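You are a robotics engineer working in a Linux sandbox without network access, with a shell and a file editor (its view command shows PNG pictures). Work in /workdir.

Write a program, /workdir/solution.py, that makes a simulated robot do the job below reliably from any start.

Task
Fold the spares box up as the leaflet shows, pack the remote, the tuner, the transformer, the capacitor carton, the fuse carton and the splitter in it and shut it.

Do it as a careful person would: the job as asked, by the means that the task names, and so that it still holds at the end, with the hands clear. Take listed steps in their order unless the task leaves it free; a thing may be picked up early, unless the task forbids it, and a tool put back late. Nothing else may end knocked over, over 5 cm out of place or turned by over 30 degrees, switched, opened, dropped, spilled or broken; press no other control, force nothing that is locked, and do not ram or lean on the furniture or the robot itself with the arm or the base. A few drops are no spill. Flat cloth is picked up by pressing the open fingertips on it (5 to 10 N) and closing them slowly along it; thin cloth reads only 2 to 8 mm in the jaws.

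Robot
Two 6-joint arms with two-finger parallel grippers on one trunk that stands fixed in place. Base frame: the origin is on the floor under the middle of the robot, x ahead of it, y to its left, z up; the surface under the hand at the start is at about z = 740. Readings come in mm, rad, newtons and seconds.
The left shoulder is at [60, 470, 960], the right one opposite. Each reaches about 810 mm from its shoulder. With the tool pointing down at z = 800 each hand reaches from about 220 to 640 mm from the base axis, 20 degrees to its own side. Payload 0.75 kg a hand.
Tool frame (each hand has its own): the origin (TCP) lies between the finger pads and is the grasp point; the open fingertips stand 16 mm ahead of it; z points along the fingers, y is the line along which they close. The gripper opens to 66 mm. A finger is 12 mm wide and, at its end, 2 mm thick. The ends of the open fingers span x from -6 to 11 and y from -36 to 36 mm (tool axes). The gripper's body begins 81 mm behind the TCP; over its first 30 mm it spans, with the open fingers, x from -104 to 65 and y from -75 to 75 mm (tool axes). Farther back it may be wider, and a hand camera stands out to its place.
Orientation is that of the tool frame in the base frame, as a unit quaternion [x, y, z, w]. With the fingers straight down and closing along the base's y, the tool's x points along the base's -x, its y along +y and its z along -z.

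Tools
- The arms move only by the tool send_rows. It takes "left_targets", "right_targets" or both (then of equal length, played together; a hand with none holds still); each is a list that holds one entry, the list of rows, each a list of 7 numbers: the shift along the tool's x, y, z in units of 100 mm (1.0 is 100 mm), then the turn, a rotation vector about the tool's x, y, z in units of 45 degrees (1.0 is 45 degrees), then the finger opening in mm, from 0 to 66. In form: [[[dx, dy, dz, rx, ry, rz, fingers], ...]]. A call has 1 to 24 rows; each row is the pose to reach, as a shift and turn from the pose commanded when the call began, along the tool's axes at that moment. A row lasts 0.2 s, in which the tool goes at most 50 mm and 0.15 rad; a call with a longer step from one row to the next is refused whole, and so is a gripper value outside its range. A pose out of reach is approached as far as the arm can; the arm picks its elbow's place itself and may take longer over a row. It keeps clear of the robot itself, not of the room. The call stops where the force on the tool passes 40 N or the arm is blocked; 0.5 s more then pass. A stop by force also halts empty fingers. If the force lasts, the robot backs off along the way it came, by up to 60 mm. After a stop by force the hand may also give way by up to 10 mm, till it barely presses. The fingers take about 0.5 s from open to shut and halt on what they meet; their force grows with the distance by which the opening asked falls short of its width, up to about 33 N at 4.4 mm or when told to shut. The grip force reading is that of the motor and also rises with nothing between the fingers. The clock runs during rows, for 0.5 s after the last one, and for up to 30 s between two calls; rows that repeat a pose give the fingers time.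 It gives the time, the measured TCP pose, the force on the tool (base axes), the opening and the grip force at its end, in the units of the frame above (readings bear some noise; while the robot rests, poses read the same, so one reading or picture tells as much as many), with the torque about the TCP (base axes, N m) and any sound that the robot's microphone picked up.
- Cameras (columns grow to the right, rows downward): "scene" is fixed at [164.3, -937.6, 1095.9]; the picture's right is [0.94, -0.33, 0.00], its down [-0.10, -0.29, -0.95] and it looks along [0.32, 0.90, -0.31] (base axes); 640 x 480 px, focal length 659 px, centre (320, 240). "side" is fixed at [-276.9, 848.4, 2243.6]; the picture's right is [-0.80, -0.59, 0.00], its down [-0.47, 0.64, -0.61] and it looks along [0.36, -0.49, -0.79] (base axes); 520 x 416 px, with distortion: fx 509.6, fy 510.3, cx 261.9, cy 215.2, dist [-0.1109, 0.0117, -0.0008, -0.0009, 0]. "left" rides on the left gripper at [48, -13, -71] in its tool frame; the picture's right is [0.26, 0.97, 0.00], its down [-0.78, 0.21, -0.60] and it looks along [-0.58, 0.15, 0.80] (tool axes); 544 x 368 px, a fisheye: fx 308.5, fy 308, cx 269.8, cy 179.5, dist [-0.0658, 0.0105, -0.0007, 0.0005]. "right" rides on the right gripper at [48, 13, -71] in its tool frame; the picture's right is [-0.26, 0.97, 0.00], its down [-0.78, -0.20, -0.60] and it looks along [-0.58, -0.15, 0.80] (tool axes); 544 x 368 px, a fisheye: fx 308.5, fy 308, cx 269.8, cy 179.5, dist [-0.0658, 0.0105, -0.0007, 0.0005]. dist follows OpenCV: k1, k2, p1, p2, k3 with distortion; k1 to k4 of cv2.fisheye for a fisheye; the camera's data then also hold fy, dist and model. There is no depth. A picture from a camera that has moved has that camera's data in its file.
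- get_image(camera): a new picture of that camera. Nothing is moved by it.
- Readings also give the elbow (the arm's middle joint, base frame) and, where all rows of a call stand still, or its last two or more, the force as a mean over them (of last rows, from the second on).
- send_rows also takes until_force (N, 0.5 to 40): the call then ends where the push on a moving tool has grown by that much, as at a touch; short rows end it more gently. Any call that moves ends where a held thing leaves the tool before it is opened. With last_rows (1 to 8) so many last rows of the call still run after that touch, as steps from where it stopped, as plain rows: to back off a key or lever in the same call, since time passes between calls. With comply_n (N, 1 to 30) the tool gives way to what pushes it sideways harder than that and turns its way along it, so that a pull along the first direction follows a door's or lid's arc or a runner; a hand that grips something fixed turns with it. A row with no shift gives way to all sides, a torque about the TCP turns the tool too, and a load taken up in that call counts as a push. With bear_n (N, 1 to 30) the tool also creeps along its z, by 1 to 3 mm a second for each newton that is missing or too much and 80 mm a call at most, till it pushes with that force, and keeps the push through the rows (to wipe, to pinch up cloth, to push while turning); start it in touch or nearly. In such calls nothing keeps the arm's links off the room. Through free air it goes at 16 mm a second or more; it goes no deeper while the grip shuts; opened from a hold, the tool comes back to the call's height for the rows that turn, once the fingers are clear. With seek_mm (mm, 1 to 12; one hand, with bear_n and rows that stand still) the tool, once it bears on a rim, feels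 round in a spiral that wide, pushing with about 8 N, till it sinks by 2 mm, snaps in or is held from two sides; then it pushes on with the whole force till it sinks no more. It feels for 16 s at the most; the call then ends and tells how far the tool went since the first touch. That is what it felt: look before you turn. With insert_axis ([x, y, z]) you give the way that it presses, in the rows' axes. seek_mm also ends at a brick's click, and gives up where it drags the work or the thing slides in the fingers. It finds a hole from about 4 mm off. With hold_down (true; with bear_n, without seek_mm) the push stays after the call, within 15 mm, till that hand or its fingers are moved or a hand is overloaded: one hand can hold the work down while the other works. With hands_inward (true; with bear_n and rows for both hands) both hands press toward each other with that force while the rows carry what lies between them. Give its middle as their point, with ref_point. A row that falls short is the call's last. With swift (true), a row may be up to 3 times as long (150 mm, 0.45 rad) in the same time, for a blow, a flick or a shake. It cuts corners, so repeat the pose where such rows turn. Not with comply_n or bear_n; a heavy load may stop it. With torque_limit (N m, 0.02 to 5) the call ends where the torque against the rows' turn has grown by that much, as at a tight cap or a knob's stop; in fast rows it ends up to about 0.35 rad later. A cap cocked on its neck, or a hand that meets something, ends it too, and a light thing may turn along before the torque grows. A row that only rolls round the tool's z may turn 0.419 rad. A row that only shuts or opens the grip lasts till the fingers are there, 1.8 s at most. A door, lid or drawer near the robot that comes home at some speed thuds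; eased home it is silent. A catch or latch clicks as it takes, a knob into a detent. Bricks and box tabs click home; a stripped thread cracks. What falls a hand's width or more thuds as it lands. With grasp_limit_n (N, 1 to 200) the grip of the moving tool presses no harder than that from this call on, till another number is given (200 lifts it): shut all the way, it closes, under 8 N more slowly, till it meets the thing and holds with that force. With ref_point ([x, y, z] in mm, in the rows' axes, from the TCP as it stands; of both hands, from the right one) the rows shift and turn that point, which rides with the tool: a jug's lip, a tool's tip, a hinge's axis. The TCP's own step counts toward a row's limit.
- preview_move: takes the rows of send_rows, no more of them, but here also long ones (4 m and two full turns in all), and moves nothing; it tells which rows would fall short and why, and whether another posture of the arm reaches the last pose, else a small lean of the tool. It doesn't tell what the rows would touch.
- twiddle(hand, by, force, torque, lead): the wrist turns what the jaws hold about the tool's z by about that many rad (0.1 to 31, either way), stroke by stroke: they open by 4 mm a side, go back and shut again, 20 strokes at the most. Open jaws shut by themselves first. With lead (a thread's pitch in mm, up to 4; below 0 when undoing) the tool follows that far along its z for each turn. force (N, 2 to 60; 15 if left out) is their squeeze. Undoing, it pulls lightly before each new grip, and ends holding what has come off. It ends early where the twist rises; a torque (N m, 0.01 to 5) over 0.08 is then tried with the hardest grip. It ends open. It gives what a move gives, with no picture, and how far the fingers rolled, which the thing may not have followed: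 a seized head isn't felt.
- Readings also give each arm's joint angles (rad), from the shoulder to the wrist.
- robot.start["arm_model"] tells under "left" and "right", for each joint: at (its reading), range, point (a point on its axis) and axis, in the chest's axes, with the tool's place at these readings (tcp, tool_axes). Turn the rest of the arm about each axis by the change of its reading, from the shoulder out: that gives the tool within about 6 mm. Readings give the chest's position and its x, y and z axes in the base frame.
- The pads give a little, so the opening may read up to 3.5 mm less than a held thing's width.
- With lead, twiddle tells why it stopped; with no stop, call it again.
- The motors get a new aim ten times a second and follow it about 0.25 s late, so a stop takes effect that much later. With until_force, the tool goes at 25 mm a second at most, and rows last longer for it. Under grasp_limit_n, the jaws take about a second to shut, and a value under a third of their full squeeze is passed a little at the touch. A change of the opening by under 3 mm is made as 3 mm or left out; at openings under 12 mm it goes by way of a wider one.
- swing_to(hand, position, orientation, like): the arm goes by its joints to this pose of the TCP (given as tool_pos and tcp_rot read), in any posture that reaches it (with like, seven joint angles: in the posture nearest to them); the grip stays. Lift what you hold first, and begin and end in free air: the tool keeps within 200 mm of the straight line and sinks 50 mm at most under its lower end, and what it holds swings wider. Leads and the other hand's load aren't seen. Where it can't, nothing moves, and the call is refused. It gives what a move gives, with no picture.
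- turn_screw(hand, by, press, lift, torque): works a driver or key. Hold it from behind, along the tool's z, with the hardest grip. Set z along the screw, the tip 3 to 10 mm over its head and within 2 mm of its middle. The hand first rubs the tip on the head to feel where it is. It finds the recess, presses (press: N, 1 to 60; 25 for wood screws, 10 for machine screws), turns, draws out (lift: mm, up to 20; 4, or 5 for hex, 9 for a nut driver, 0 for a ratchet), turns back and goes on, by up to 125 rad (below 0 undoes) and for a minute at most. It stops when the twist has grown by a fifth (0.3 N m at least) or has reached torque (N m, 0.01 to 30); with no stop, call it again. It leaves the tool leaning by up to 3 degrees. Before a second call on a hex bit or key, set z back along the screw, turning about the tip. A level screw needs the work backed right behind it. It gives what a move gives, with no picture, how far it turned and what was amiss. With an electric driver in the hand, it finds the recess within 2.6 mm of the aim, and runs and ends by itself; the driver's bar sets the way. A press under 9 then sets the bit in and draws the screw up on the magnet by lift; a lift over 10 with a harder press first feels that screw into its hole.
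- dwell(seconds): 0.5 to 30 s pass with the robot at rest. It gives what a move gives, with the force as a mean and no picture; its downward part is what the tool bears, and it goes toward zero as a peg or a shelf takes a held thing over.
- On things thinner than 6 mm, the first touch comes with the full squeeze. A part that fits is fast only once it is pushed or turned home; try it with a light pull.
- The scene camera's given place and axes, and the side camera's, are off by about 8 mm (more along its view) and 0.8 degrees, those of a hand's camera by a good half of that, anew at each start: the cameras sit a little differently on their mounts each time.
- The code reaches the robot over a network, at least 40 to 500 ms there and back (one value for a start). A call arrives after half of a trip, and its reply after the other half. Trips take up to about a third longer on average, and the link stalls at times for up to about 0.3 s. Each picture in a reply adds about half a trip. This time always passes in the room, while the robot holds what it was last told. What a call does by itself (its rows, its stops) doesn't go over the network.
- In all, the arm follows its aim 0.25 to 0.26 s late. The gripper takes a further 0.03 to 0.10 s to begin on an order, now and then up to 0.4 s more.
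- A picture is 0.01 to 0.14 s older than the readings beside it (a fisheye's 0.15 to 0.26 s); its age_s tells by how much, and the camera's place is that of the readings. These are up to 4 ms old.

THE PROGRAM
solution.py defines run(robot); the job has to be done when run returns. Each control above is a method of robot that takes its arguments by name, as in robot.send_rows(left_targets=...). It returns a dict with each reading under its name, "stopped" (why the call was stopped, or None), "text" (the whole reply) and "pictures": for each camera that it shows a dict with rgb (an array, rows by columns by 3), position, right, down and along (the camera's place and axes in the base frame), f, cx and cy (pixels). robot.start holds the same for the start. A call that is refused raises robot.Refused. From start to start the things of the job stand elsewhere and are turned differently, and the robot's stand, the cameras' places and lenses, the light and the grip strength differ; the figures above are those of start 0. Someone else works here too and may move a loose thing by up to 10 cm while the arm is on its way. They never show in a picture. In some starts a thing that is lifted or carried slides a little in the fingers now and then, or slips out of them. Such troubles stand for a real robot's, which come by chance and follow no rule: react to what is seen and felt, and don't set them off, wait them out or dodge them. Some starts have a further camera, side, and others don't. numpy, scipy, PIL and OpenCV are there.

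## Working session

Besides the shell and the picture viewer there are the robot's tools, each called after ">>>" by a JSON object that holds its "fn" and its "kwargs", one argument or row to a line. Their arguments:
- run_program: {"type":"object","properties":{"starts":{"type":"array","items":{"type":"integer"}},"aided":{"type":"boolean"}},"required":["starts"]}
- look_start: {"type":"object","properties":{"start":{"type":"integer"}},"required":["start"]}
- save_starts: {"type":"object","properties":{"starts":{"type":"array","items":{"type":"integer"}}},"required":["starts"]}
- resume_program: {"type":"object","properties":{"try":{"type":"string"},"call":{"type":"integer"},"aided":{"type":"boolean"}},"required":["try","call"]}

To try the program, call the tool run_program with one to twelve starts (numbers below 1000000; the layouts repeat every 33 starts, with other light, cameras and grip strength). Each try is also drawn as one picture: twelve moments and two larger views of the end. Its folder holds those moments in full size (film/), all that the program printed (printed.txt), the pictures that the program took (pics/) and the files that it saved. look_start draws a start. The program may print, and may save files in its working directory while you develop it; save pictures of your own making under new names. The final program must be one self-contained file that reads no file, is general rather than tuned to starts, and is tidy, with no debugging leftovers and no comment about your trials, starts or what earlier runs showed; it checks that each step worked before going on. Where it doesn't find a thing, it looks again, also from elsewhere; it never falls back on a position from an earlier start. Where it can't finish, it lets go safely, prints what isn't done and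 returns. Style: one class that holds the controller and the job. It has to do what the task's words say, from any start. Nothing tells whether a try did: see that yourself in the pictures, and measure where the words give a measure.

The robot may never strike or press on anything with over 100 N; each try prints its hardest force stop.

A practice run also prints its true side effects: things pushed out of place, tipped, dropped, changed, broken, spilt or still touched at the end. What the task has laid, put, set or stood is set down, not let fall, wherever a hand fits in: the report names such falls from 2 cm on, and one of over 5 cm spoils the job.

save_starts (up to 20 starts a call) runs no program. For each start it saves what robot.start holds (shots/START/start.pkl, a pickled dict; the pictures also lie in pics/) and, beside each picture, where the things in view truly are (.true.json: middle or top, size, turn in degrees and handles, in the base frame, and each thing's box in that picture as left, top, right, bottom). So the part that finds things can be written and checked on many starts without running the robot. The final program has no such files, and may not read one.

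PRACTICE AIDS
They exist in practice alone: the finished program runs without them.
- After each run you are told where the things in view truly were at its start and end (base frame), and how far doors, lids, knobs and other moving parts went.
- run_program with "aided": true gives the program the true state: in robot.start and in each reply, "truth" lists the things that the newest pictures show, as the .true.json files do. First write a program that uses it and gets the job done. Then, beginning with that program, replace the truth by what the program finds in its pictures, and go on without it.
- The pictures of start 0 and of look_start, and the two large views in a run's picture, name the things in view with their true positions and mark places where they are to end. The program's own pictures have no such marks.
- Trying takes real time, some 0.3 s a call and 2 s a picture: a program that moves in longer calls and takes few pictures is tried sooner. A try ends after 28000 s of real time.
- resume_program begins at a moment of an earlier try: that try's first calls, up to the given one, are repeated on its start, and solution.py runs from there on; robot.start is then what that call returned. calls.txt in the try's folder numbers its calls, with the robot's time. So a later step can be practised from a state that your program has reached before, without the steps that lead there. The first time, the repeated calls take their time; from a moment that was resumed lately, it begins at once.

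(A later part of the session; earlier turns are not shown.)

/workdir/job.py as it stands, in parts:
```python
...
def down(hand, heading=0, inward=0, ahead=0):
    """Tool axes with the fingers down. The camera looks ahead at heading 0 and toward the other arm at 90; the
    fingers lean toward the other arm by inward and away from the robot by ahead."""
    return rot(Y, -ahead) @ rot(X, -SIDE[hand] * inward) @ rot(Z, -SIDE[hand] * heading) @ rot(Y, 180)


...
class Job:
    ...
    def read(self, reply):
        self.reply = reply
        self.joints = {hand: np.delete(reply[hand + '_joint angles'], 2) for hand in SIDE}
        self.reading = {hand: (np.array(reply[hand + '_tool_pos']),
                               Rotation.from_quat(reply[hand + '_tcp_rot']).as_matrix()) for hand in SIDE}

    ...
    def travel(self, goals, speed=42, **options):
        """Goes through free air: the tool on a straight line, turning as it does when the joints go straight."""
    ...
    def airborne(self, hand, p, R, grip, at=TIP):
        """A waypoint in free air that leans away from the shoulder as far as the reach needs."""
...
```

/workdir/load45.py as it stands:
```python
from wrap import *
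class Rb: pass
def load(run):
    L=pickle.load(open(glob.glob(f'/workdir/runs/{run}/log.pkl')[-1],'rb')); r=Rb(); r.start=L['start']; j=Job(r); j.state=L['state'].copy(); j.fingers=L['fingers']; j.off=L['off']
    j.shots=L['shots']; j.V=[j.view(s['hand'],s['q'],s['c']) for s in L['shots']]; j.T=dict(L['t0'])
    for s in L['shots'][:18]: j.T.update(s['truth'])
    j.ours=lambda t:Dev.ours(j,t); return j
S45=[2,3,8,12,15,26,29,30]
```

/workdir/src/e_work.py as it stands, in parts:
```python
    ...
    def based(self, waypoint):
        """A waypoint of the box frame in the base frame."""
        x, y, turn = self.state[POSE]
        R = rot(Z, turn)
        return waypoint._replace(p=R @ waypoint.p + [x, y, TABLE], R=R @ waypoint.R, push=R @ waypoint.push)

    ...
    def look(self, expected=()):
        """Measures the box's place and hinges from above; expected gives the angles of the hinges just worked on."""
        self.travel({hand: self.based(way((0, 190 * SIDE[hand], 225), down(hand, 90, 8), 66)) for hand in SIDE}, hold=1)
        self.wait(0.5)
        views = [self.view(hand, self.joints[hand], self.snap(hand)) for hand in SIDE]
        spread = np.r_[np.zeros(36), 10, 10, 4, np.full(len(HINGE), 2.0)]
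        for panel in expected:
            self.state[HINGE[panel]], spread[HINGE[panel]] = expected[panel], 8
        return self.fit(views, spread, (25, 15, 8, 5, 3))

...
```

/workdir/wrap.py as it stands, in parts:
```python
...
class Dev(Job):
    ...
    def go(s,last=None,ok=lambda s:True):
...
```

```bash
cd /workdir && cat src/h_spares.py src/z_run.py wrap.py
```

```text
    # ------------------------------------------------------------ moving the spares

    def airborne(self, hand, p, R, grip, at=TIP):
        """A waypoint in free air that leans away from the shoulder as far as the reach needs."""
        axis = unit(np.cross(p - shoulder(hand), Z))
        for lean in range(0, 60, 3):
            waypoint = way(p, rot(axis, lean) @ R, grip, at=at)
            q = self.solve(hand, waypoint)
            if q is not None and q[2] > 0.75 and q[1] < 1.05:
                break
        return waypoint

    def hop(self, hand, goal):
        """Goes up, across and down to a waypoint, high enough to clear the box."""
        start = self.aim[hand]
        rim = folded_rim(self.state)[0]
        below = np.linalg.norm(rim[:, None, :2] - np.linspace(start.p, goal.p)[:, :2], axis=2).min(1) < 100
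        height = max(rim[below, 2].max(initial=0) + 35, TABLE + 65)
        for w in (start, goal):
            if w.p[2] < height or w is start:
                self.travel({hand: self.airborne(hand, np.r_[w.p[:2], max(height, w.p[2])], w.R, w.grip, w.at)}, 35)
        self.travel({hand: goal}, 35)

    def bumps(self, waypoint):
        """How many points of the bench's surroundings and of the box the hand would run into."""
        points = np.vstack([self.obstacles, folded_rim(self.state)[0] - 15 * Z])
        x, y, z = ((points - waypoint.p) @ waypoint.R + waypoint.at).T
        back, y = 16 - z, abs(y)
        fingers = (back > 0) & (back < 97) & (abs(x - 4 - 0.07 * back) < 9 + 0.28 * back) & (y < waypoint.grip / 2 + 5 + 0.42 * back)
        rail = (back > 92) & (abs(x) < 38) & (y < 80)
        cameras = (back > np.where(x > 0, 70, 92)) & (x > -110) & (x < 70) & (y < 40)
        return ((fingers | rail | cameras) & (back < 300)).sum()

    def holding(self, hand, pose, pitch, grip):
        """The cost and waypoint of the best way to have the jaws round a spare at pose, pitched along its length."""
        options = [(np.inf, None)]
        for roll in (0, 6, -6, 12, -12):
            for flip in (0, 180):
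                R = rot(Z, pose[2] + flip) @ rot(X, roll) @ rot(Y, pitch) @ down(hand)
                waypoint = way((*pose[:2], TABLE + 4 + (grip * abs(sin(roll)) + 10 * abs(sin(pitch))) / 2), R, grip)
                q = self.solve(hand, waypoint)
                if q is not None and q[2] > 0.5 and q[1] < 1.15 and abs(q[5]) < 2.8 and q[4] > 0.3:
                    options.append((self.bumps(waypoint) + abs(pitch) / 3 + abs(roll) + abs(q[5]), waypoint))
        return min(options, key=lambda option: option[0])

    def plan(self, name, target):
        """The cost, hand, grasp and release with which a spare is best moved to target."""
        options, width = [], SPARES[name].width
        for hand in SIDE:
            for pitch in range(-30, 31, 10):
                cost, grasp = self.holding(hand, self.spares[name], pitch, width + 22)
                more, release = self.holding(hand, target, pitch, width + 8)
                options.append((cost + more, hand, grasp, release))
        return min(options, key=lambda option: option[0])

    def inspect(self, name, hand, R):
        """Looks closely for a spare round the place where it was last seen, and tells whether it still lies there."""
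        x, y, _ = self.spares[name]
        self.hop(hand, self.airborne(hand, np.array([x, y, TABLE + 150]) + 25 * R[:, 0] * [1, 1, 0], R, 66, np.zeros(3)))
        self.wait(0.7)
        pose = self.spot(name, [self.view(hand, self.joints[hand], self.snap(hand))],
                         grid(*(centre + np.arange(-150, 151, 2) for centre in (x, y))))
        if pose is None:
            raise RuntimeError(f'the {name} is not where it was')
        self.spares[name] = pose
        return np.hypot(pose[0] - x, pose[1] - y) < 25

    def transfer(self, name, target, floor):
        """Sets a spare down at target, on a floor of that height."""
        found = False
        for _ in range(5):
            cost, hand, grasp, release = self.plan(name, target)
            self.trace(name, cost, hand)
            if cost > 80:
                raise RuntimeError(f'there is no way to take the {name}')
            if found:
                break
            found = self.inspect(name, hand, grasp.R)
        self.travel({hand: raised(grasp, 55)})
        self.move({hand: raised(grasp, 35)}, trim=True)
        self.move({hand: grasp}, 10)
        self.move({hand: grasp._replace(grip=0)}, hold=4)
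        width = self.reply[hand + '_opening']
        if width < 12:
            raise RuntimeError(f'the fingers missed the {name}')
        self.move({hand: raised(grasp, 45)._replace(grip=0)}, 15)
        self.hop(hand, raised(release, 60)._replace(grip=0))
        self.move({hand: raised(release, floor + 12)._replace(grip=0)}, 15, trim=True)
        self.move({hand: raised(release, floor - 1)._replace(grip=0)}, 5)
        if self.reply[hand + '_opening'] < 12:
            raise RuntimeError(f'the {name} slipped out of the fingers')
        release = release._replace(grip=self.reply[hand + '_opening'] + 10)
        self.move({hand: raised(release, floor)}, hold=3)
        self.spares[name] = np.array(target)
        self.move({hand: raised(release, 65)}, 15)
        return hand

    def footprint(self, name, margin):
        spare = SPARES[name]
        return within(BENCH, *self.spares[name], spare.length + 2 * margin, spare.width + 2 * margin)

    def needed(self, goals):
        """The part of the bench that the blank sweeps on its way to the goals, and the fingers need there."""
        flat = np.r_[self.state[:39], np.zeros(len(HINGE))]
        zone = np.zeros(BENCH.shape[:2], np.uint8)
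        fingers = np.array([(x, y, 0) for x, y in mirrored([(30, -245), (165, -160), (195, 0), (165, 160)])])
        for goal in goals:
            for flat[POSE] in np.linspace(flat[POSE], goal, 9):
                points = folded_rim(flat)[0]
                if (flat[POSE] == goal).all():
                    points = np.vstack([points, fingers + [*goal[:2], 0]])
                cv2.fillConvexPoly(zone, cv2.convexHull(np.int32((points - BENCH[0, 0])[:, 1::-1] / CELL)), 1)
        return zone > 0

    def parking(self, name, zone):
        """A near pose outside zone at which a spare has room round it and is easy to take."""
        spare, (x, y, _) = SPARES[name], self.spares[name]
        room = self.free & ~zone & (BENCH[..., 0] > 235) & (BENCH[..., 0] < self.foot - 30)
        for other in SPARES.keys() - {name}:
            room &= ~self.footprint(other, 22)
        stretch = np.linalg.norm((BENCH - shoulder('left' if y > -60 else 'right'))[..., :2], axis=2)
        cost = np.linalg.norm(BENCH[..., :2] - (x, y), axis=2) / 50 + np.maximum(stretch - 560, 0) / 10
        options = []
        for turn in range(0, 180, 30):
            shape = within(grid(*[np.arange(-88, 89, CELL)] * 2), 0, 0, turn, spare.length + 28, spare.width + 28)
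            fitting = np.where(cv2.erode(np.uint8(room), np.uint8(shape)), cost, np.inf)
            pose = *BENCH.reshape(-1, 3)[fitting.argmin(), :2], turn
            options.append((fitting.min() + self.plan(name, pose)[0], pose))
        if min(options)[0] > 100:
            raise RuntimeError(f'there is no room to lay the {name} aside')
        return min(options)[1]

    def clear(self, goals):
        """Lays the spares aside that are in the way of the folding."""
        zone = self.needed(goals)
        for name in SPARES:
            if (self.footprint(name, 8) & zone).any():
                self.withdraw(self.transfer(name, self.parking(name, zone), 0))

    def withdraw(self, hand):
        self.hop(hand, way((360, 340 * SIDE[hand], TABLE + 220), down(hand, 30), 66))

    def pack(self, name):
        target = self.based(way((*SPARES[name].place, 0), np.eye(3), 0)).p
        self.withdraw(self.transfer(name, (*target[:2], self.state[POSE][2]), CARD))

    # ------------------------------------------------------------ the job

    def find_all(self):
        views = self.survey()
        share = self.calibrate(views)
        self.chart(views)
        self.spares = {name: self.spot(name, views, BENCH) for name in SPARES}
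        return share

    def places(self):
        y = -55
        near = max(394, self.near + 150)
        far = min(near, self.foot[abs(BENCH[0, :, 1] - y + 25) < 70].min() - 188)
        return near, far, y

    def settle(self, x, y):
        """Drags the flat box to x, y unless it lies there."""
        for _ in range(3):
            if (abs(self.state[POSE] - (x, y, 0)) < (7, 15, 5)).all():
                break
            self.drag(x, y)

    def steps(self):
        near, far, y = self.places()
        yield 'clear', lambda: self.clear([(far, y, 0), (near, y, 0)])
        yield 'drag', lambda: (self.look(), self.settle(far, y))
        yield 'first', self.crease_first
        yield 'near side', lambda: (self.settle(near, y), self.fold_side(-1))
        yield 'crease far', lambda: self.crease('far side', 36)
        yield 'far side', lambda: (self.settle(far, y), self.fold_side(1), self.settle(near, y))
        for sy in (-1, 1):
            for sx in (-1, 1):
                yield f'ear {sx} {sy}', lambda: self.fold_ear(sx, sy)
        yield 'square', self.square_sides
        yield 'crease front', lambda: self.crease('front wall', 36)
        yield 'roll', self.roll_front
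        yield 'crease back', lambda: self.crease('back wall', 42)
        yield 'raise', lambda: (self.carry(350, -100, 0), self.raise_lid())
        yield 'far wing', lambda: self.fold_wing(1)
        yield 'near wing', lambda: (self.carry(380, -80, -15), self.fold_wing(-1))
        yield 'flap', lambda: (self.carry(370, -30, 0), self.fold_flap(), self.withdraw('left'), self.withdraw('right'))
        for name in SPARES:
            yield name, lambda: self.pack(name)
        yield 'shut', self.shut
"""development wrapper: logs calls, truth and pictures; keeps the state for resuming"""
import sys,os,pickle,re,glob,traceback; sys.path.insert(0,'/workdir')
from job import *
import job
np.set_printoptions(precision=1,suppress=True,linewidth=250)
TN={'front wall':'fW','wall top':'Wt','inner wall':'iW','back wall':'bW','lid':'lid','flap':'flap'}
def tname(n): return 'spares box '+n.replace('near','left').replace('far','right').replace('wing','lid wing').replace('flap','lid flap')
def short(n): return TN.get(n) or ''.join(w[0] for w in n.split())
def I(v): return '('+','.join('%d'%round(x) for x in np.ravel(v))+')'
class Tap:
    def __init__(s,r,d): s.r,s.d,s.start,s.Refused=r,d,r.start,r.Refused
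    def __getattr__(s,name):
        def f(**kw):
            r=getattr(s.r,name)(**kw); s.d.n+=1; s.d.note(r)
            odd=[k+': '+str(r[k])[:110] for k in r if k not in s.d.keys and not re.search('mean force|allow a turn|stops so|taken',k)]
            if odd or r['stopped']: s.d.say('!!',(r['stopped'] or '')[:160],*odd)
            return r
        return f
def key(r): return '/workdir/st2/%.1f_%d.pkl'%(r['time_s'],round(sum(r['left_joint angles'])*20))
class Dev(Job):
    TRUE_HINGES=False; SCENE=True
    def __init__(s,robot):
        s.f=open('log.txt','w'); s.n=0; s.truth={}; s.fresh={}; s.shots=[]; s.off=None; s.note(robot.start); s.t0=dict(s.truth); s.keys=set(robot.start); s.done=[]; s.tag=''; s.start0=robot.start
        if robot.start['time_s']>0:
            t=robot.start['time_s']; c=[f for f in glob.glob('/workdir/st2/*.pkl') if abs(float(os.path.basename(f).split('_')[0])-t)<1.5]; L=[pickle.load(open(f,'rb')) for f in sorted(c,key=os.path.getmtime)[::-1]]
            s.read(robot.start); d=min(L,key=lambda d:round(sum(abs(d['joints'][h]-s.joints[h]).sum() for h in SIDE),2))
            s.__dict__.update(d); s.robot=Tap(robot,s); s.read(robot.start); s.say('resumed after',s.done[-1:],t)
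        else: super().__init__(Tap(robot,s))
    def keep(s):
        s.wait(.5); os.makedirs('/workdir/st2',exist_ok=True)
        d={k:v for k,v in s.__dict__.items() if k not in('f','robot','shots','reply','start0')}
        if hasattr(s.robot.r,'swing_to'): pickle.dump(d,open(key(s.reply),'wb'))
        s.say('KEPT',s.tag,'t=%d'%s.reply['time_s'])
    def note(s,r):
        if 'truth' in r: s.fresh={t['name']:t for t in r['truth']}; s.truth.update(s.fresh)
    def say(s,*a): print(s.n,*a,file=s.f,flush=True)
    def trace(s,*a): s.say('   .',*[('%.1f'%x if isinstance(x,float) else x) for x in a])
    def snap(s,hand):
        c=super().snap(hand); d=dict(c); d['rgb']=cv2.imencode('.png',c['rgb'])[1]
        s.shots.append(dict(n=s.n,hand=hand,q=s.joints[hand].copy(),c=d,truth=dict(s.fresh),state=s.state.copy(),tag=s.tag)); return c
    def save(s): pickle.dump(dict(shots=s.shots,t0=s.t0,me={k:v for k,v in s.__dict__.items() if k not in('f','robot','shots','reply','start0')}),open('log.pkl','wb'))
    def tie(s):
        if 'spares box' in s.truth: t=s.truth['spares box']; s.off=(s.state[38]-t['yaw'],np.array(t['centre'][:2]),s.state[36:38].copy())
    def ours(s,t): a,c,o=s.off; return np.r_[rot(Z,a)[:2,:2]@(np.array(t['centre'][:2])-c)+o,t['yaw']+a]
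    def local(s,p): return (p-[*s.state[36:38],TABLE])@rot(Z,s.state[38])
    def move(s,paths,*a,**k):
        super().move(paths,*a,**k)
        s.say('   m',*['%s %s e%s g%d'%(h[0],I(s.local(s.tip(h))),I((s.tip(h)-s.aim[h].p)@rot(Z,s.state[38])),s.reply[h+'_opening'])+(' SING' if s.joints[h][4]<.2 else '') for h in paths])
    def scene(s):
        s.robot.get_image(camera='scene'); return s.fresh
    def peek(s):
        T=s.scene(); s.say('peek',*['%s=%.0f'%(short(n),T[tname(n)]['now']) for n in HINGE if tname(n) in T and n in('back wall','lid','flap','near wing','far wing','front wall','wall top','inner wall')])
    def look(s,expected=(),**k):
        r=super().look(expected,**k)
        if s.off is None: return r
        T={**s.shots[-2]['truth'],**s.shots[-1]['truth']}
        if s.SCENE: T.update(s.scene())
        s.shots[-1]['all']=dict(s.truth); s.shots[-1]['after']=s.state.copy(); o=[]
        for n,i in HINGE.items():
            t=T.get(tname(n))
            if t and (n in expected or abs(t['now']-s.state[i])>4): o.append('%s%s=%.0f/%.0f'%('*'*(n in expected),short(n),t['now'],s.state[i]))
            elif n in expected: o.append('*%s=?/%.0f'%(short(n),s.state[i]))
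            if t and s.TRUE_HINGES: s.state[i]=t['now']
        s.say('LOOK',s.tag,'%.2f'%r,I(s.state[POSE]),'err',s.state[POSE]-s.ours(s.truth['spares box']),*o); return r
    def now(s,n): return s.truth[tname(n)]['now'] if tname(n) in s.truth else s.angle(n)
    def go(s,last=None,ok=lambda s:True):
        try:
            if not s.done:
                s.tag='survey'; f=s.find_all(); s.tie(); s.say('share %.2f'%f,I(s.state[POSE]),'mat',s.near,s.right,s.left,'foot',s.foot.min(),*[k[:3]+(I(p) if p is not None else '?')+(' e%d'%np.hypot(*(p-s.ours(s.truth[k]))[:2]) if s.off and p is not None and k in s.truth else '') for k,p in s.spares.items()]); s.done.append('survey'); s.keep()
            for name,f in s.steps():
                if name in s.done: continue
                s.tag=name; f(); s.done.append(name); s.keep()
                if name==last or not ok(s): break
        except Exception as e: s.say('FAILED',s.tag,traceback.format_exc()[-600:] if not isinstance(e,RuntimeError) else e); s.scene()
        finally: s.save()
```

```bash
cd /workdir && python - <<'E'
import re
p='src/e_work.py'; s=open(p).read()
s=s.replace("""        self.travel({hand: self.based(way((0, 190 * SIDE[hand], 225), down(hand, 90, 8), 66)) for hand in SIDE}, hold=1)
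""","""        self.travel({hand: self.airborne(hand, *self.based(way((0, 190 * SIDE[hand], 225), down(hand, 90, 8), 66))[:3])
                     for hand in SIDE}, hold=1)
""")
open(p,'w').write(s)
E
./build; cat dry2.py; cat lg; cat load.py
```

```text
# whole job with a perfect fake robot, from the run 045 surveys
from load45 import *
from dryrun import Fake
import os; os.chdir('/tmp')
class D(Dev):
    def look(s,expected=()):
        s.travel({hand: s.based(way((0, 190 * SIDE[hand], 225), down(hand, 90, 8), 66)) for hand in SIDE}, hold=1)
        for n in expected: s.state[HINGE[n]]=expected[n]
    def spot(s,name,*a): return s.spares[name]
    def view(s,*a): pass
    def snap(s,h): s.robot.get_image(camera=h)
    def scene(s): return {}
    def save(s): pass
class F(Fake):
    def send_rows(s,**k):
        r=super().send_rows(**k); r['left_opening']=r['right_opening']=30; return r
for n in map(int,sys.argv[1].split(',')):
    j=load(f'045_start{n}'); V=j.V[:18]; j.chart(V); j.spares={k:j.spot(k,V,BENCH) for k in SPARES}
    f=F(n); d=D(f)
    for k in 'state near left right foot free obstacles spares'.split(): setattr(d,k,getattr(j,k))
    d.aim={h:Way(*d.pose(h)) for h in SIDE}; d.done=['survey']; d.go()
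    print(n,'t=%d'%f.t,'calls',d.n,'q4 %.2f'%min(x[4][4] for x in f.trace),[l for l in open('log.txt') if 'FAIL' in l or 'Error' in l or 'File' in l])
#!/bin/bash
d=$(ls -d runs/${1:-*}* | tail -1); [ -z "$1" ] && d=$(ls -d runs/* | tail -1); cut -c1-${W:-190} $d/log.txt | sed -E 's/ [a-zW]+=-?0(\.[0-9])?\b//g' | sed 's/\[ */[/g; s/  */ /g; s/\.0,/,/g'
from wrap import *
def load(run):
    L=pickle.load(open(glob.glob(f'/workdir/runs/{run}/log.pkl')[-1],'rb')); j=Job.__new__(Job); j.__dict__.update(L['me']); j.shots=L['shots']; j.ours=lambda t:Dev.ours(j,t)
    j.V=lambda i:j.view(j.shots[i]['hand'],j.shots[i]['q'],dict(j.shots[i]['c'],rgb=cv2.imdecode(j.shots[i]['c']['rgb'],1))); return j
```

```bash
cd /workdir && sed -i 's/s.travel({hand: s.based(way((0, 190 \* SIDE\[hand\], 225), down(hand, 90, 8), 66)) for hand in SIDE}, hold=1)/s.travel({hand: s.airborne(hand,*s.based(way((0, 190 * SIDE[hand], 225), down(hand, 90, 8), 66))[:3]) for hand in SIDE}, hold=1)/' dry2.py && python dry2.py 2,12 && cat > solution.py <<'E'
from wrap import *
def run(robot):
    d=Dev(robot); d.TRUE_HINGES=True
    d.go(last='far side')
E
nproc; free -g
```

```text
2 t=910 calls 420 q4 0.30 []
12 t=895 calls 417 q4 0.30 []
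2
               total        used        free      shared  buff/cache   available
Mem:               3           0           3           0           0           3
Swap:              0           0           0
```

>>> {"fn": "run_program", "kwargs": {
  "starts": [0,2,12],
  "aided": true
}}

```text
start 0: the program crashed; ended at 0 s after 0 calls; force stops 0; side effects: none; picture: runs/046_start0/film.png
truly, at the start (base frame, mm): spares box middle [394.0, -49.0, 741.0], turned -6.0 degrees; remote middle [394.0, 402.0, 749.0], turned -175.0 degrees; spares box inside top [394.0, -47.0, 743.0], turned -6.0 degrees; tuner middle [415.0, -426.0, 748.0], turned -163.0 degrees; transformer middle [597.0, 379.0, 756.0], turned -124.0 degrees; capacitor carton middle [445.0, -330.0, 755.0], turned 98.0 degrees; fuse carton middle [555.0, -458.0, 751.0], turned -68.0 degrees; splitter middle [327.0, -318.0, 750.0], turned 14.0 degrees; spares box inner wall middle [376.0, -218.0, 741.0], turned to 0.0 degrees (shut 90.0, open 0.0); spares box wall top middle [379.0, -191.0, 741.0], turned to -0.0 degrees (shut 90.0, open 0.0); spares box back wall middle [406.0, 66.0, 741.0], turned to -0.0 degrees (shut 90.0, open 0.0); spares box left back ear middle [266.0, 80.0, 741.0], turned to 0.0 degrees (shut 90.0, open 0.0); spares box front wall middle [382.0, -164.0, 741.0], turned to -0.0 degrees (shut 90.0, open 0.0); reflector screen middle [470.0, -563.0, 785.0], turned -90.0 degrees; spares box left side middle [254.0, -34.0, 741.0], turned to 0.0 degrees (shut 90.0, open 0.0); spares box right front ear middle [522.0, -180.0, 741.0], turned to -0.0 degrees (shut 90.0, open 0.0)
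truly, at the end (base frame, mm): spares box middle [394.0, -49.0, 741.0], turned -6.0 degrees; remote middle [394.0, 402.0, 749.0], turned -175.0 degrees; spares box inside top [394.0, -47.0, 743.0], turned -6.0 degrees; tuner middle [415.0, -426.0, 748.0], turned -163.0 degrees; transformer middle [597.0, 379.0, 756.0], turned -124.0 degrees; capacitor carton middle [445.0, -330.0, 755.0], turned 98.0 degrees; fuse carton middle [555.0, -458.0, 751.0], turned -68.0 degrees; splitter middle [327.0, -318.0, 750.0], turned 14.0 degrees; spares box inner wall middle [376.0, -218.0, 741.0], turned to 0.0 degrees (shut 90.0, open 0.0); spares box wall top middle [379.0, -191.0, 741.0], turned to -0.0 degrees (shut 90.0, open 0.0); spares box back wall middle [406.0, 66.0, 741.0], turned to -0.0 degrees (shut 90.0, open 0.0); spares box left back ear middle [266.0, 80.0, 741.0], turned to 0.0 degrees (shut 90.0, open 0.0); spares box front wall middle [382.0, -164.0, 741.0], turned to -0.0 degrees (shut 90.0, open 0.0); reflector screen middle [470.0, -563.0, 785.0], turned -90.0 degrees; spares box left side middle [254.0, -34.0, 741.0], turned to 0.0 degrees (shut 90.0, open 0.0); spares box right front ear middle [522.0, -180.0, 741.0], turned to -0.0 degrees (shut 90.0, open 0.0)
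truly, parts that move: spares box inner wall turns from 90 (shut) to 0 (open) degrees: 0 at the start, 0 to 0 on the way, 0 at the end; spares box wall top turns from 90 (shut) to 0 (open) degrees: -0 at the start, -0 to -0 on the way, -0 at the end; spares box back wall turns from 90 (shut) to 0 (open) degrees: -0 at the start, -0 to -0 on the way, -0 at the end; spares box left back ear turns from 90 (shut) to 0 (open) degrees: 0 at the start, 0 to 0 on the way, 0 at the end; spares box front wall turns from 90 (shut) to 0 (open) degrees: -0 at the start, -0 to -0 on the way, -0 at the end; spares box left side turns from 90 (shut) to 0 (open) degrees: 0 at the start, 0 to 0 on the way, 0 at the end; spares box right front ear turns from 90 (shut) to 0 (open) degrees: -0 at the start, -0 to -0 on the way, -0 at the end
Traceback (most recent call last):
  File "solution.py", line 1, in <module>
    from wrap import *
ModuleNotFoundError: No module named 'wrap'

start 2: the program crashed; ended at 0 s after 0 calls; force stops 0; side effects: none; picture: runs/046_start2/film.png
truly, at the start (base frame, mm): spares box middle [384.0, -214.0, 741.0], turned -7.0 degrees; remote middle [397.0, 233.0, 749.0], turned 87.0 degrees; spares box inside top [384.0, -212.0, 743.0], turned -7.0 degrees; tuner middle [462.0, -595.0, 748.0], turned 75.0 degrees; transformer middle [533.0, 154.0, 756.0], turned -39.0 degrees; capacitor carton middle [264.0, -506.0, 755.0], turned -8.0 degrees; fuse carton middle [351.0, -464.0, 751.0], turned -107.0 degrees; splitter middle [361.0, -549.0, 750.0], turned -133.0 degrees; spares box left lid wing middle [281.0, 29.0, 741.0], turned to 0.0 degrees (shut 90.0, open 0.0); spares box left back ear middle [258.0, -83.0, 741.0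], turned to 0.0 degrees (shut 90.0, open 0.0); spares box lid middle [411.0, 11.0, 741.0], turned to 0.0 degrees (shut 90.0, open 0.0); spares box back wall middle [398.0, -99.0, 741.0], turned to -0.0 degrees (shut 90.0, open 0.0); spares box left side middle [245.0, -197.0, 741.0], turned to 0.0 degrees (shut 90.0, open 0.0); spares box lid flap middle [423.0, 116.0, 741.0], turned to 0.0 degrees (shut 90.0, open 0.0); spares box right lid wing middle [541.0, -2.0, 741.0], turned to 0.0 degrees (shut 90.0, open 0.0); spares box inner wall middle [364.0, -383.0, 741.0], turned to 0.0 degrees (shut 90.0, open 0.0)
truly, at the end (base frame, mm): spares box middle [384.0, -214.0, 741.0], turned -7.0 degrees; remote middle [397.0, 233.0, 749.0], turned 87.0 degrees; spares box inside top [384.0, -212.0, 743.0], turned -7.0 degrees; tuner middle [462.0, -595.0, 748.0], turned 75.0 degrees; transformer middle [533.0, 154.0, 756.0], turned -39.0 degrees; capacitor carton middle [264.0, -506.0, 755.0], turned -8.0 degrees; fuse carton middle [351.0, -464.0, 751.0], turned -107.0 degrees; splitter middle [361.0, -549.0, 750.0], turned -133.0 degrees; spares box left lid wing middle [281.0, 29.0, 741.0], turned to 0.0 degrees (shut 90.0, open 0.0); spares box left back ear middle [258.0, -83.0, 741.0], turned to 0.0 degrees (shut 90.0, open 0.0); spares box lid middle [411.0, 11.0, 741.0], turned to 0.0 degrees (shut 90.0, open 0.0); spares box back wall middle [398.0, -99.0, 741.0], turned to -0.0 degrees (shut 90.0, open 0.0); spares box left side middle [245.0, -197.0, 741.0], turned to 0.0 degrees (shut 90.0, open 0.0); spares box lid flap middle [423.0, 116.0, 741.0], turned to 0.0 degrees (shut 90.0, open 0.0); spares box right lid wing middle [541.0, -2.0, 741.0], turned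 to 0.0 degrees (shut 90.0, open 0.0); spares box inner wall middle [364.0, -383.0, 741.0], turned to 0.0 degrees (shut 90.0, open 0.0)
truly, parts that move: spares box left lid wing turns from 90 (shut) to 0 (open) degrees: 0 at the start, 0 to 0 on the way, 0 at the end; spares box left back ear turns from 90 (shut) to 0 (open) degrees: 0 at the start, 0 to 0 on the way, 0 at the end; spares box lid turns from 90 (shut) to 0 (open) degrees: 0 at the start, 0 to 0 on the way, 0 at the end; spares box back wall turns from 90 (shut) to 0 (open) degrees: -0 at the start, -0 to -0 on the way, -0 at the end; spares box left side turns from 90 (shut) to 0 (open) degrees: 0 at the start, 0 to 0 on the way, 0 at the end; spares box lid flap turns from 90 (shut) to 0 (open) degrees: 0 at the start, 0 to 0 on the way, 0 at the end; spares box right lid wing turns from 90 (shut) to 0 (open) degrees: 0 at the start, 0 to 0 on the way, 0 at the end; spares box inner wall turns from 90 (shut) to 0 (open) degrees: 0 at the start, 0 to 0 on the way, 0 at the end
Traceback (most recent call last):
  File "solution.py", line 1, in <module>
    from wrap import *
ModuleNotFoundError: No module named 'wrap'

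start 12: the program crashed; ended at 0 s after 0 calls; force stops 0; side effects: none; picture: runs/046_start12/film.png
truly, at the start (base frame, mm): spares box middle [359.0, -201.0, 741.0], turned -18.0 degrees; remote middle [321.0, 299.0, 749.0], turned -69.0 degrees; spares box inside top [360.0, -199.0, 743.0], turned -18.0 degrees; tuner middle [573.0, -398.0, 748.0], turned 83.0 degrees; transformer middle [532.0, 214.0, 756.0], turned 60.0 degrees; capacitor carton middle [531.0, -509.0, 755.0], turned 27.0 degrees; fuse carton middle [271.0, -455.0, 751.0], turned -47.0 degrees; splitter middle [403.0, -477.0, 750.0], turned -145.0 degrees; spares box left back ear middle [262.0, -48.0, 741.0], turned to 0.0 degrees (shut 90.0, open 0.0); spares box left lid wing middle [307.0, 58.0, 741.0], turned to 0.0 degrees (shut 90.0, open 0.0); spares box back wall middle [395.0, -91.0, 741.0], turned to -0.0 degrees (shut 90.0, open 0.0); spares box left side middle [225.0, -157.0, 741.0], turned to 0.0 degrees (shut 90.0, open 0.0); spares box inner wall middle [306.0, -363.0, 741.0], turned to 0.0 degrees (shut 90.0, open 0.0); spares box wall top middle [314.0, -337.0, 741.0], turned to -0.0 degrees (shut 90.0, open 0.0); spares box lid middle [430.0, 14.0, 741.0], turned to 0.0 degrees (shut 90.0, open 0.0); spares box front wall middle [323.0, -311.0, 741.0], turned to -0.0 degrees (shut 90.0, open 0.0)
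truly, at the end (base frame, mm): spares box middle [359.0, -201.0, 741.0], turned -18.0 degrees; remote middle [321.0, 299.0, 749.0], turned -69.0 degrees; spares box inside top [360.0, -199.0, 743.0], turned -18.0 degrees; tuner middle [573.0, -398.0, 748.0], turned 83.0 degrees; transformer middle [532.0, 214.0, 756.0], turned 60.0 degrees; capacitor carton middle [531.0, -509.0, 755.0], turned 27.0 degrees; fuse carton middle [271.0, -455.0, 751.0], turned -47.0 degrees; splitter middle [403.0, -477.0, 750.0], turned -145.0 degrees; spares box left back ear middle [262.0, -48.0, 741.0], turned to 0.0 degrees (shut 90.0, open 0.0); spares box left lid wing middle [307.0, 58.0, 741.0], turned to 0.0 degrees (shut 90.0, open 0.0); spares box back wall middle [395.0, -91.0, 741.0], turned to -0.0 degrees (shut 90.0, open 0.0); spares box left side middle [225.0, -157.0, 741.0], turned to 0.0 degrees (shut 90.0, open 0.0); spares box inner wall middle [306.0, -363.0, 741.0], turned to 0.0 degrees (shut 90.0, open 0.0); spares box wall top middle [314.0, -337.0, 741.0], turned to -0.0 degrees (shut 90.0, open 0.0); spares box lid middle [430.0, 14.0, 741.0], turned to 0.0 degrees (shut 90.0, open 0.0); spares box front wall middle [323.0, -311.0, 741.0], turned to -0.0 degrees (shut 90.0, open 0.0)
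truly, parts that move: spares box left back ear turns from 90 (shut) to 0 (open) degrees: 0 at the start, 0 to 0 on the way, 0 at the end; spares box left lid wing turns from 90 (shut) to 0 (open) degrees: 0 at the start, 0 to 0 on the way, 0 at the end; spares box back wall turns from 90 (shut) to 0 (open) degrees: -0 at the start, -0 to -0 on the way, -0 at the end; spares box left side turns from 90 (shut) to 0 (open) degrees: 0 at the start, 0 to 0 on the way, 0 at the end; spares box inner wall turns from 90 (shut) to 0 (open) degrees: 0 at the start, 0 to 0 on the way, 0 at the end; spares box wall top turns from 90 (shut) to 0 (open) degrees: -0 at the start, -0 to -0 on the way, -0 at the end; spares box lid turns from 90 (shut) to 0 (open) degrees: 0 at the start, 0 to 0 on the way, 0 at the end; spares box front wall turns from 90 (shut) to 0 (open) degrees: -0 at the start, -0 to -0 on the way, -0 at the end
Traceback (most recent call last):
  File "solution.py", line 1, in <module>
    from wrap import *
ModuleNotFoundError: No module named 'wrap'
```

```bash
cd /workdir && cat > solution.py <<'E'
import sys; sys.path.insert(0,'/workdir')
from wrap import *
def run(robot):
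    d=Dev(robot); d.TRUE_HINGES=True
    d.go(last='far side')
E
```

```text
(no output)
```

>>> {"fn": "run_program", "kwargs": {
  "starts": [0,2],
  "aided": true
}}

```text
start 0: the program ran to its end; ended at 410 s after 221 calls; force stops 0; side effects: none; picture: runs/047_start0/film.png
truly, at the start (base frame, mm): spares box middle [394.0, -49.0, 741.0], turned -6.0 degrees; remote middle [394.0, 402.0, 749.0], turned -175.0 degrees; spares box inside top [394.0, -47.0, 743.0], turned -6.0 degrees; tuner middle [415.0, -426.0, 748.0], turned -163.0 degrees; transformer middle [597.0, 379.0, 756.0], turned -124.0 degrees; capacitor carton middle [445.0, -330.0, 755.0], turned 98.0 degrees; fuse carton middle [555.0, -458.0, 751.0], turned -68.0 degrees; splitter middle [327.0, -318.0, 750.0], turned 14.0 degrees; spares box inner wall middle [376.0, -218.0, 741.0], turned to 0.0 degrees (shut 90.0, open 0.0); spares box wall top middle [379.0, -191.0, 741.0], turned to -0.0 degrees (shut 90.0, open 0.0); spares box back wall middle [406.0, 66.0, 741.0], turned to -0.0 degrees (shut 90.0, open 0.0); spares box left back ear middle [266.0, 80.0, 741.0], turned to 0.0 degrees (shut 90.0, open 0.0); spares box front wall middle [382.0, -164.0, 741.0], turned to -0.0 degrees (shut 90.0, open 0.0); reflector screen middle [470.0, -563.0, 785.0], turned -90.0 degrees; spares box left side middle [254.0, -34.0, 741.0], turned to 0.0 degrees (shut 90.0, open 0.0); spares box right front ear middle [522.0, -180.0, 741.0], turned to -0.0 degrees (shut 90.0, open 0.0)
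truly, at the end (base frame, mm): spares box middle [393.0, -47.0, 741.0], turned -6.0 degrees; remote middle [394.0, 402.0, 749.0], turned -175.0 degrees; spares box inside top [393.0, -46.0, 743.0], turned -6.0 degrees; tuner middle [415.0, -426.0, 748.0], turned -163.0 degrees; transformer middle [597.0, 379.0, 756.0], turned -124.0 degrees; capacitor carton middle [439.0, -332.0, 755.0], turned 34.0 degrees; fuse carton middle [555.0, -458.0, 751.0], turned -68.0 degrees; splitter middle [327.0, -318.0, 750.0], turned 14.0 degrees; spares box lid middle [418.0, 177.0, 741.0], turned to 0.0 degrees (shut 90.0, open 0.0); spares box inner wall middle [374.0, -216.0, 742.0], turned to -0.0 degrees (shut 90.0, open 0.0); spares box back wall middle [406.0, 68.0, 741.0], turned to -0.0 degrees (shut 90.0, open 0.0); spares box wall top middle [377.0, -190.0, 742.0], turned to -0.0 degrees (shut 90.0, open 0.0); spares box front wall middle [380.0, -162.0, 742.0], turned to 0.1 degrees (shut 90.0, open 0.0); spares box left lid wing middle [289.0, 195.0, 742.0], turned to 1.3 degrees (shut 90.0, open 0.0); spares box right front ear middle [519.0, -180.0, 745.0], turned to 0.4 degrees (shut 90.0, open 0.0); spares box left back ear middle [266.0, 83.0, 744.0], turned to 1.1 degrees (shut 90.0, open 0.0)
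truly, parts that move: spares box inner wall turns from 90 (shut) to 0 (open) degrees: 0 at the start, 0 to 0 on the way, -0 at the end; spares box wall top turns from 90 (shut) to 0 (open) degrees: -0 at the start, -0 to -0 on the way, -0 at the end; spares box back wall turns from 90 (shut) to 0 (open) degrees: -0 at the start, -0 to 4.3 on the way, -0 at the end; spares box left back ear turns from 90 (shut) to 0 (open) degrees: 0 at the start, 0 to 2.9 on the way, 1.1 at the end; spares box front wall turns from 90 (shut) to 0 (open) degrees: -0 at the start, -0 to 0.6 on the way, 0.1 at the end; spares box left side turns from 90 (shut) to 0 (open) degrees: 0 at the start, -0.2 to 19.3 on the way, 5.5 at the end; spares box right front ear turns from 90 (shut) to 0 (open) degrees: -0 at the start, -0 to 0.4 on the way, 0.4 at the end; spares box lid flap turns from 90 (shut) to 0 (open) degrees: 0 at the start, 0 to 0 on the way, 0 at the end

start 2: the program ran to its end; ended at 145 s after 70 calls; force stops 0; side effects: none; picture: runs/047_start2/film.png
truly, at the start (base frame, mm): spares box middle [384.0, -214.0, 741.0], turned -7.0 degrees; remote middle [397.0, 233.0, 749.0], turned 87.0 degrees; spares box inside top [384.0, -212.0, 743.0], turned -7.0 degrees; tuner middle [462.0, -595.0, 748.0], turned 75.0 degrees; transformer middle [533.0, 154.0, 756.0], turned -39.0 degrees; capacitor carton middle [264.0, -506.0, 755.0], turned -8.0 degrees; fuse carton middle [351.0, -464.0, 751.0], turned -107.0 degrees; splitter middle [361.0, -549.0, 750.0], turned -133.0 degrees; spares box left lid wing middle [281.0, 29.0, 741.0], turned to 0.0 degrees (shut 90.0, open 0.0); spares box left back ear middle [258.0, -83.0, 741.0],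 turned to 0.0 degrees (shut 90.0, open 0.0); spares box lid middle [411.0, 11.0, 741.0], turned to 0.0 degrees (shut 90.0, open 0.0); spares box back wall middle [398.0, -99.0, 741.0], turned to -0.0 degrees (shut 90.0, open 0.0); spares box left side middle [245.0, -197.0, 741.0], turned to 0.0 degrees (shut 90.0, open 0.0); spares box lid flap middle [423.0, 116.0, 741.0], turned to 0.0 degrees (shut 90.0, open 0.0); spares box right lid wing middle [541.0, -2.0, 741.0], turned to 0.0 degrees (shut 90.0, open 0.0); spares box inner wall middle [364.0, -383.0, 741.0], turned to 0.0 degrees (shut 90.0, open 0.0)
truly, at the end (base frame, mm): spares box middle [384.0, -214.0, 741.0], turned -7.0 degrees; remote middle [398.0, 233.0, 749.0], turned 85.0 degrees; spares box inside top [384.0, -212.0, 743.0], turned -7.0 degrees; tuner middle [462.0, -595.0, 748.0], turned 75.0 degrees; transformer middle [533.0, 154.0, 756.0], turned -39.0 degrees; capacitor carton middle [264.0, -506.0, 755.0], turned -8.0 degrees; fuse carton middle [351.0, -464.0, 751.0], turned -107.0 degrees; splitter middle [361.0, -549.0, 750.0], turned -133.0 degrees; spares box lid flap middle [423.0, 116.0, 741.0], turned to 0.0 degrees (shut 90.0, open 0.0); spares box lid middle [411.0, 11.0, 741.0], turned to 0.0 degrees (shut 90.0, open 0.0); spares box right lid wing middle [541.0, -2.0, 741.0], turned to 0.0 degrees (shut 90.0, open 0.0); spares box left lid wing middle [281.0, 29.0, 741.0], turned to 0.0 degrees (shut 90.0, open 0.0); valve carton middle [218.0, 413.0, 775.0], turned -80.0 degrees; spares box inner wall middle [364.0, -383.0, 741.0], turned to 0.0 degrees (shut 90.0, open 0.0); spares box wall top middle [367.0, -356.0, 741.0], turned to -0.0 degrees (shut 90.0, open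 0.0); spares box front wall middle [371.0, -329.0, 741.0], turned to -0.0 degrees (shut 90.0, open 0.0)
truly, parts that move: spares box left lid wing turns from 90 (shut) to 0 (open) degrees: 0 at the start, 0 to 0 on the way, 0 at the end; spares box left back ear turns from 90 (shut) to 0 (open) degrees: 0 at the start, 0 to 0 on the way, 0 at the end; spares box lid turns from 90 (shut) to 0 (open) degrees: 0 at the start, 0 to 0 on the way, 0 at the end; spares box back wall turns from 90 (shut) to 0 (open) degrees: -0 at the start, -0 to -0 on the way, -0 at the end; spares box left side turns from 90 (shut) to 0 (open) degrees: 0 at the start, 0 to 0 on the way, 0 at the end; spares box lid flap turns from 90 (shut) to 0 (open) degrees: 0 at the start, 0 to 0 on the way, 0 at the end; spares box right lid wing turns from 90 (shut) to 0 (open) degrees: 0 at the start, 0 to 0 on the way, 0 at the end; spares box inner wall turns from 90 (shut) to 0 (open) degrees: 0 at the start, 0 to 0 on the way, 0 at the end
```

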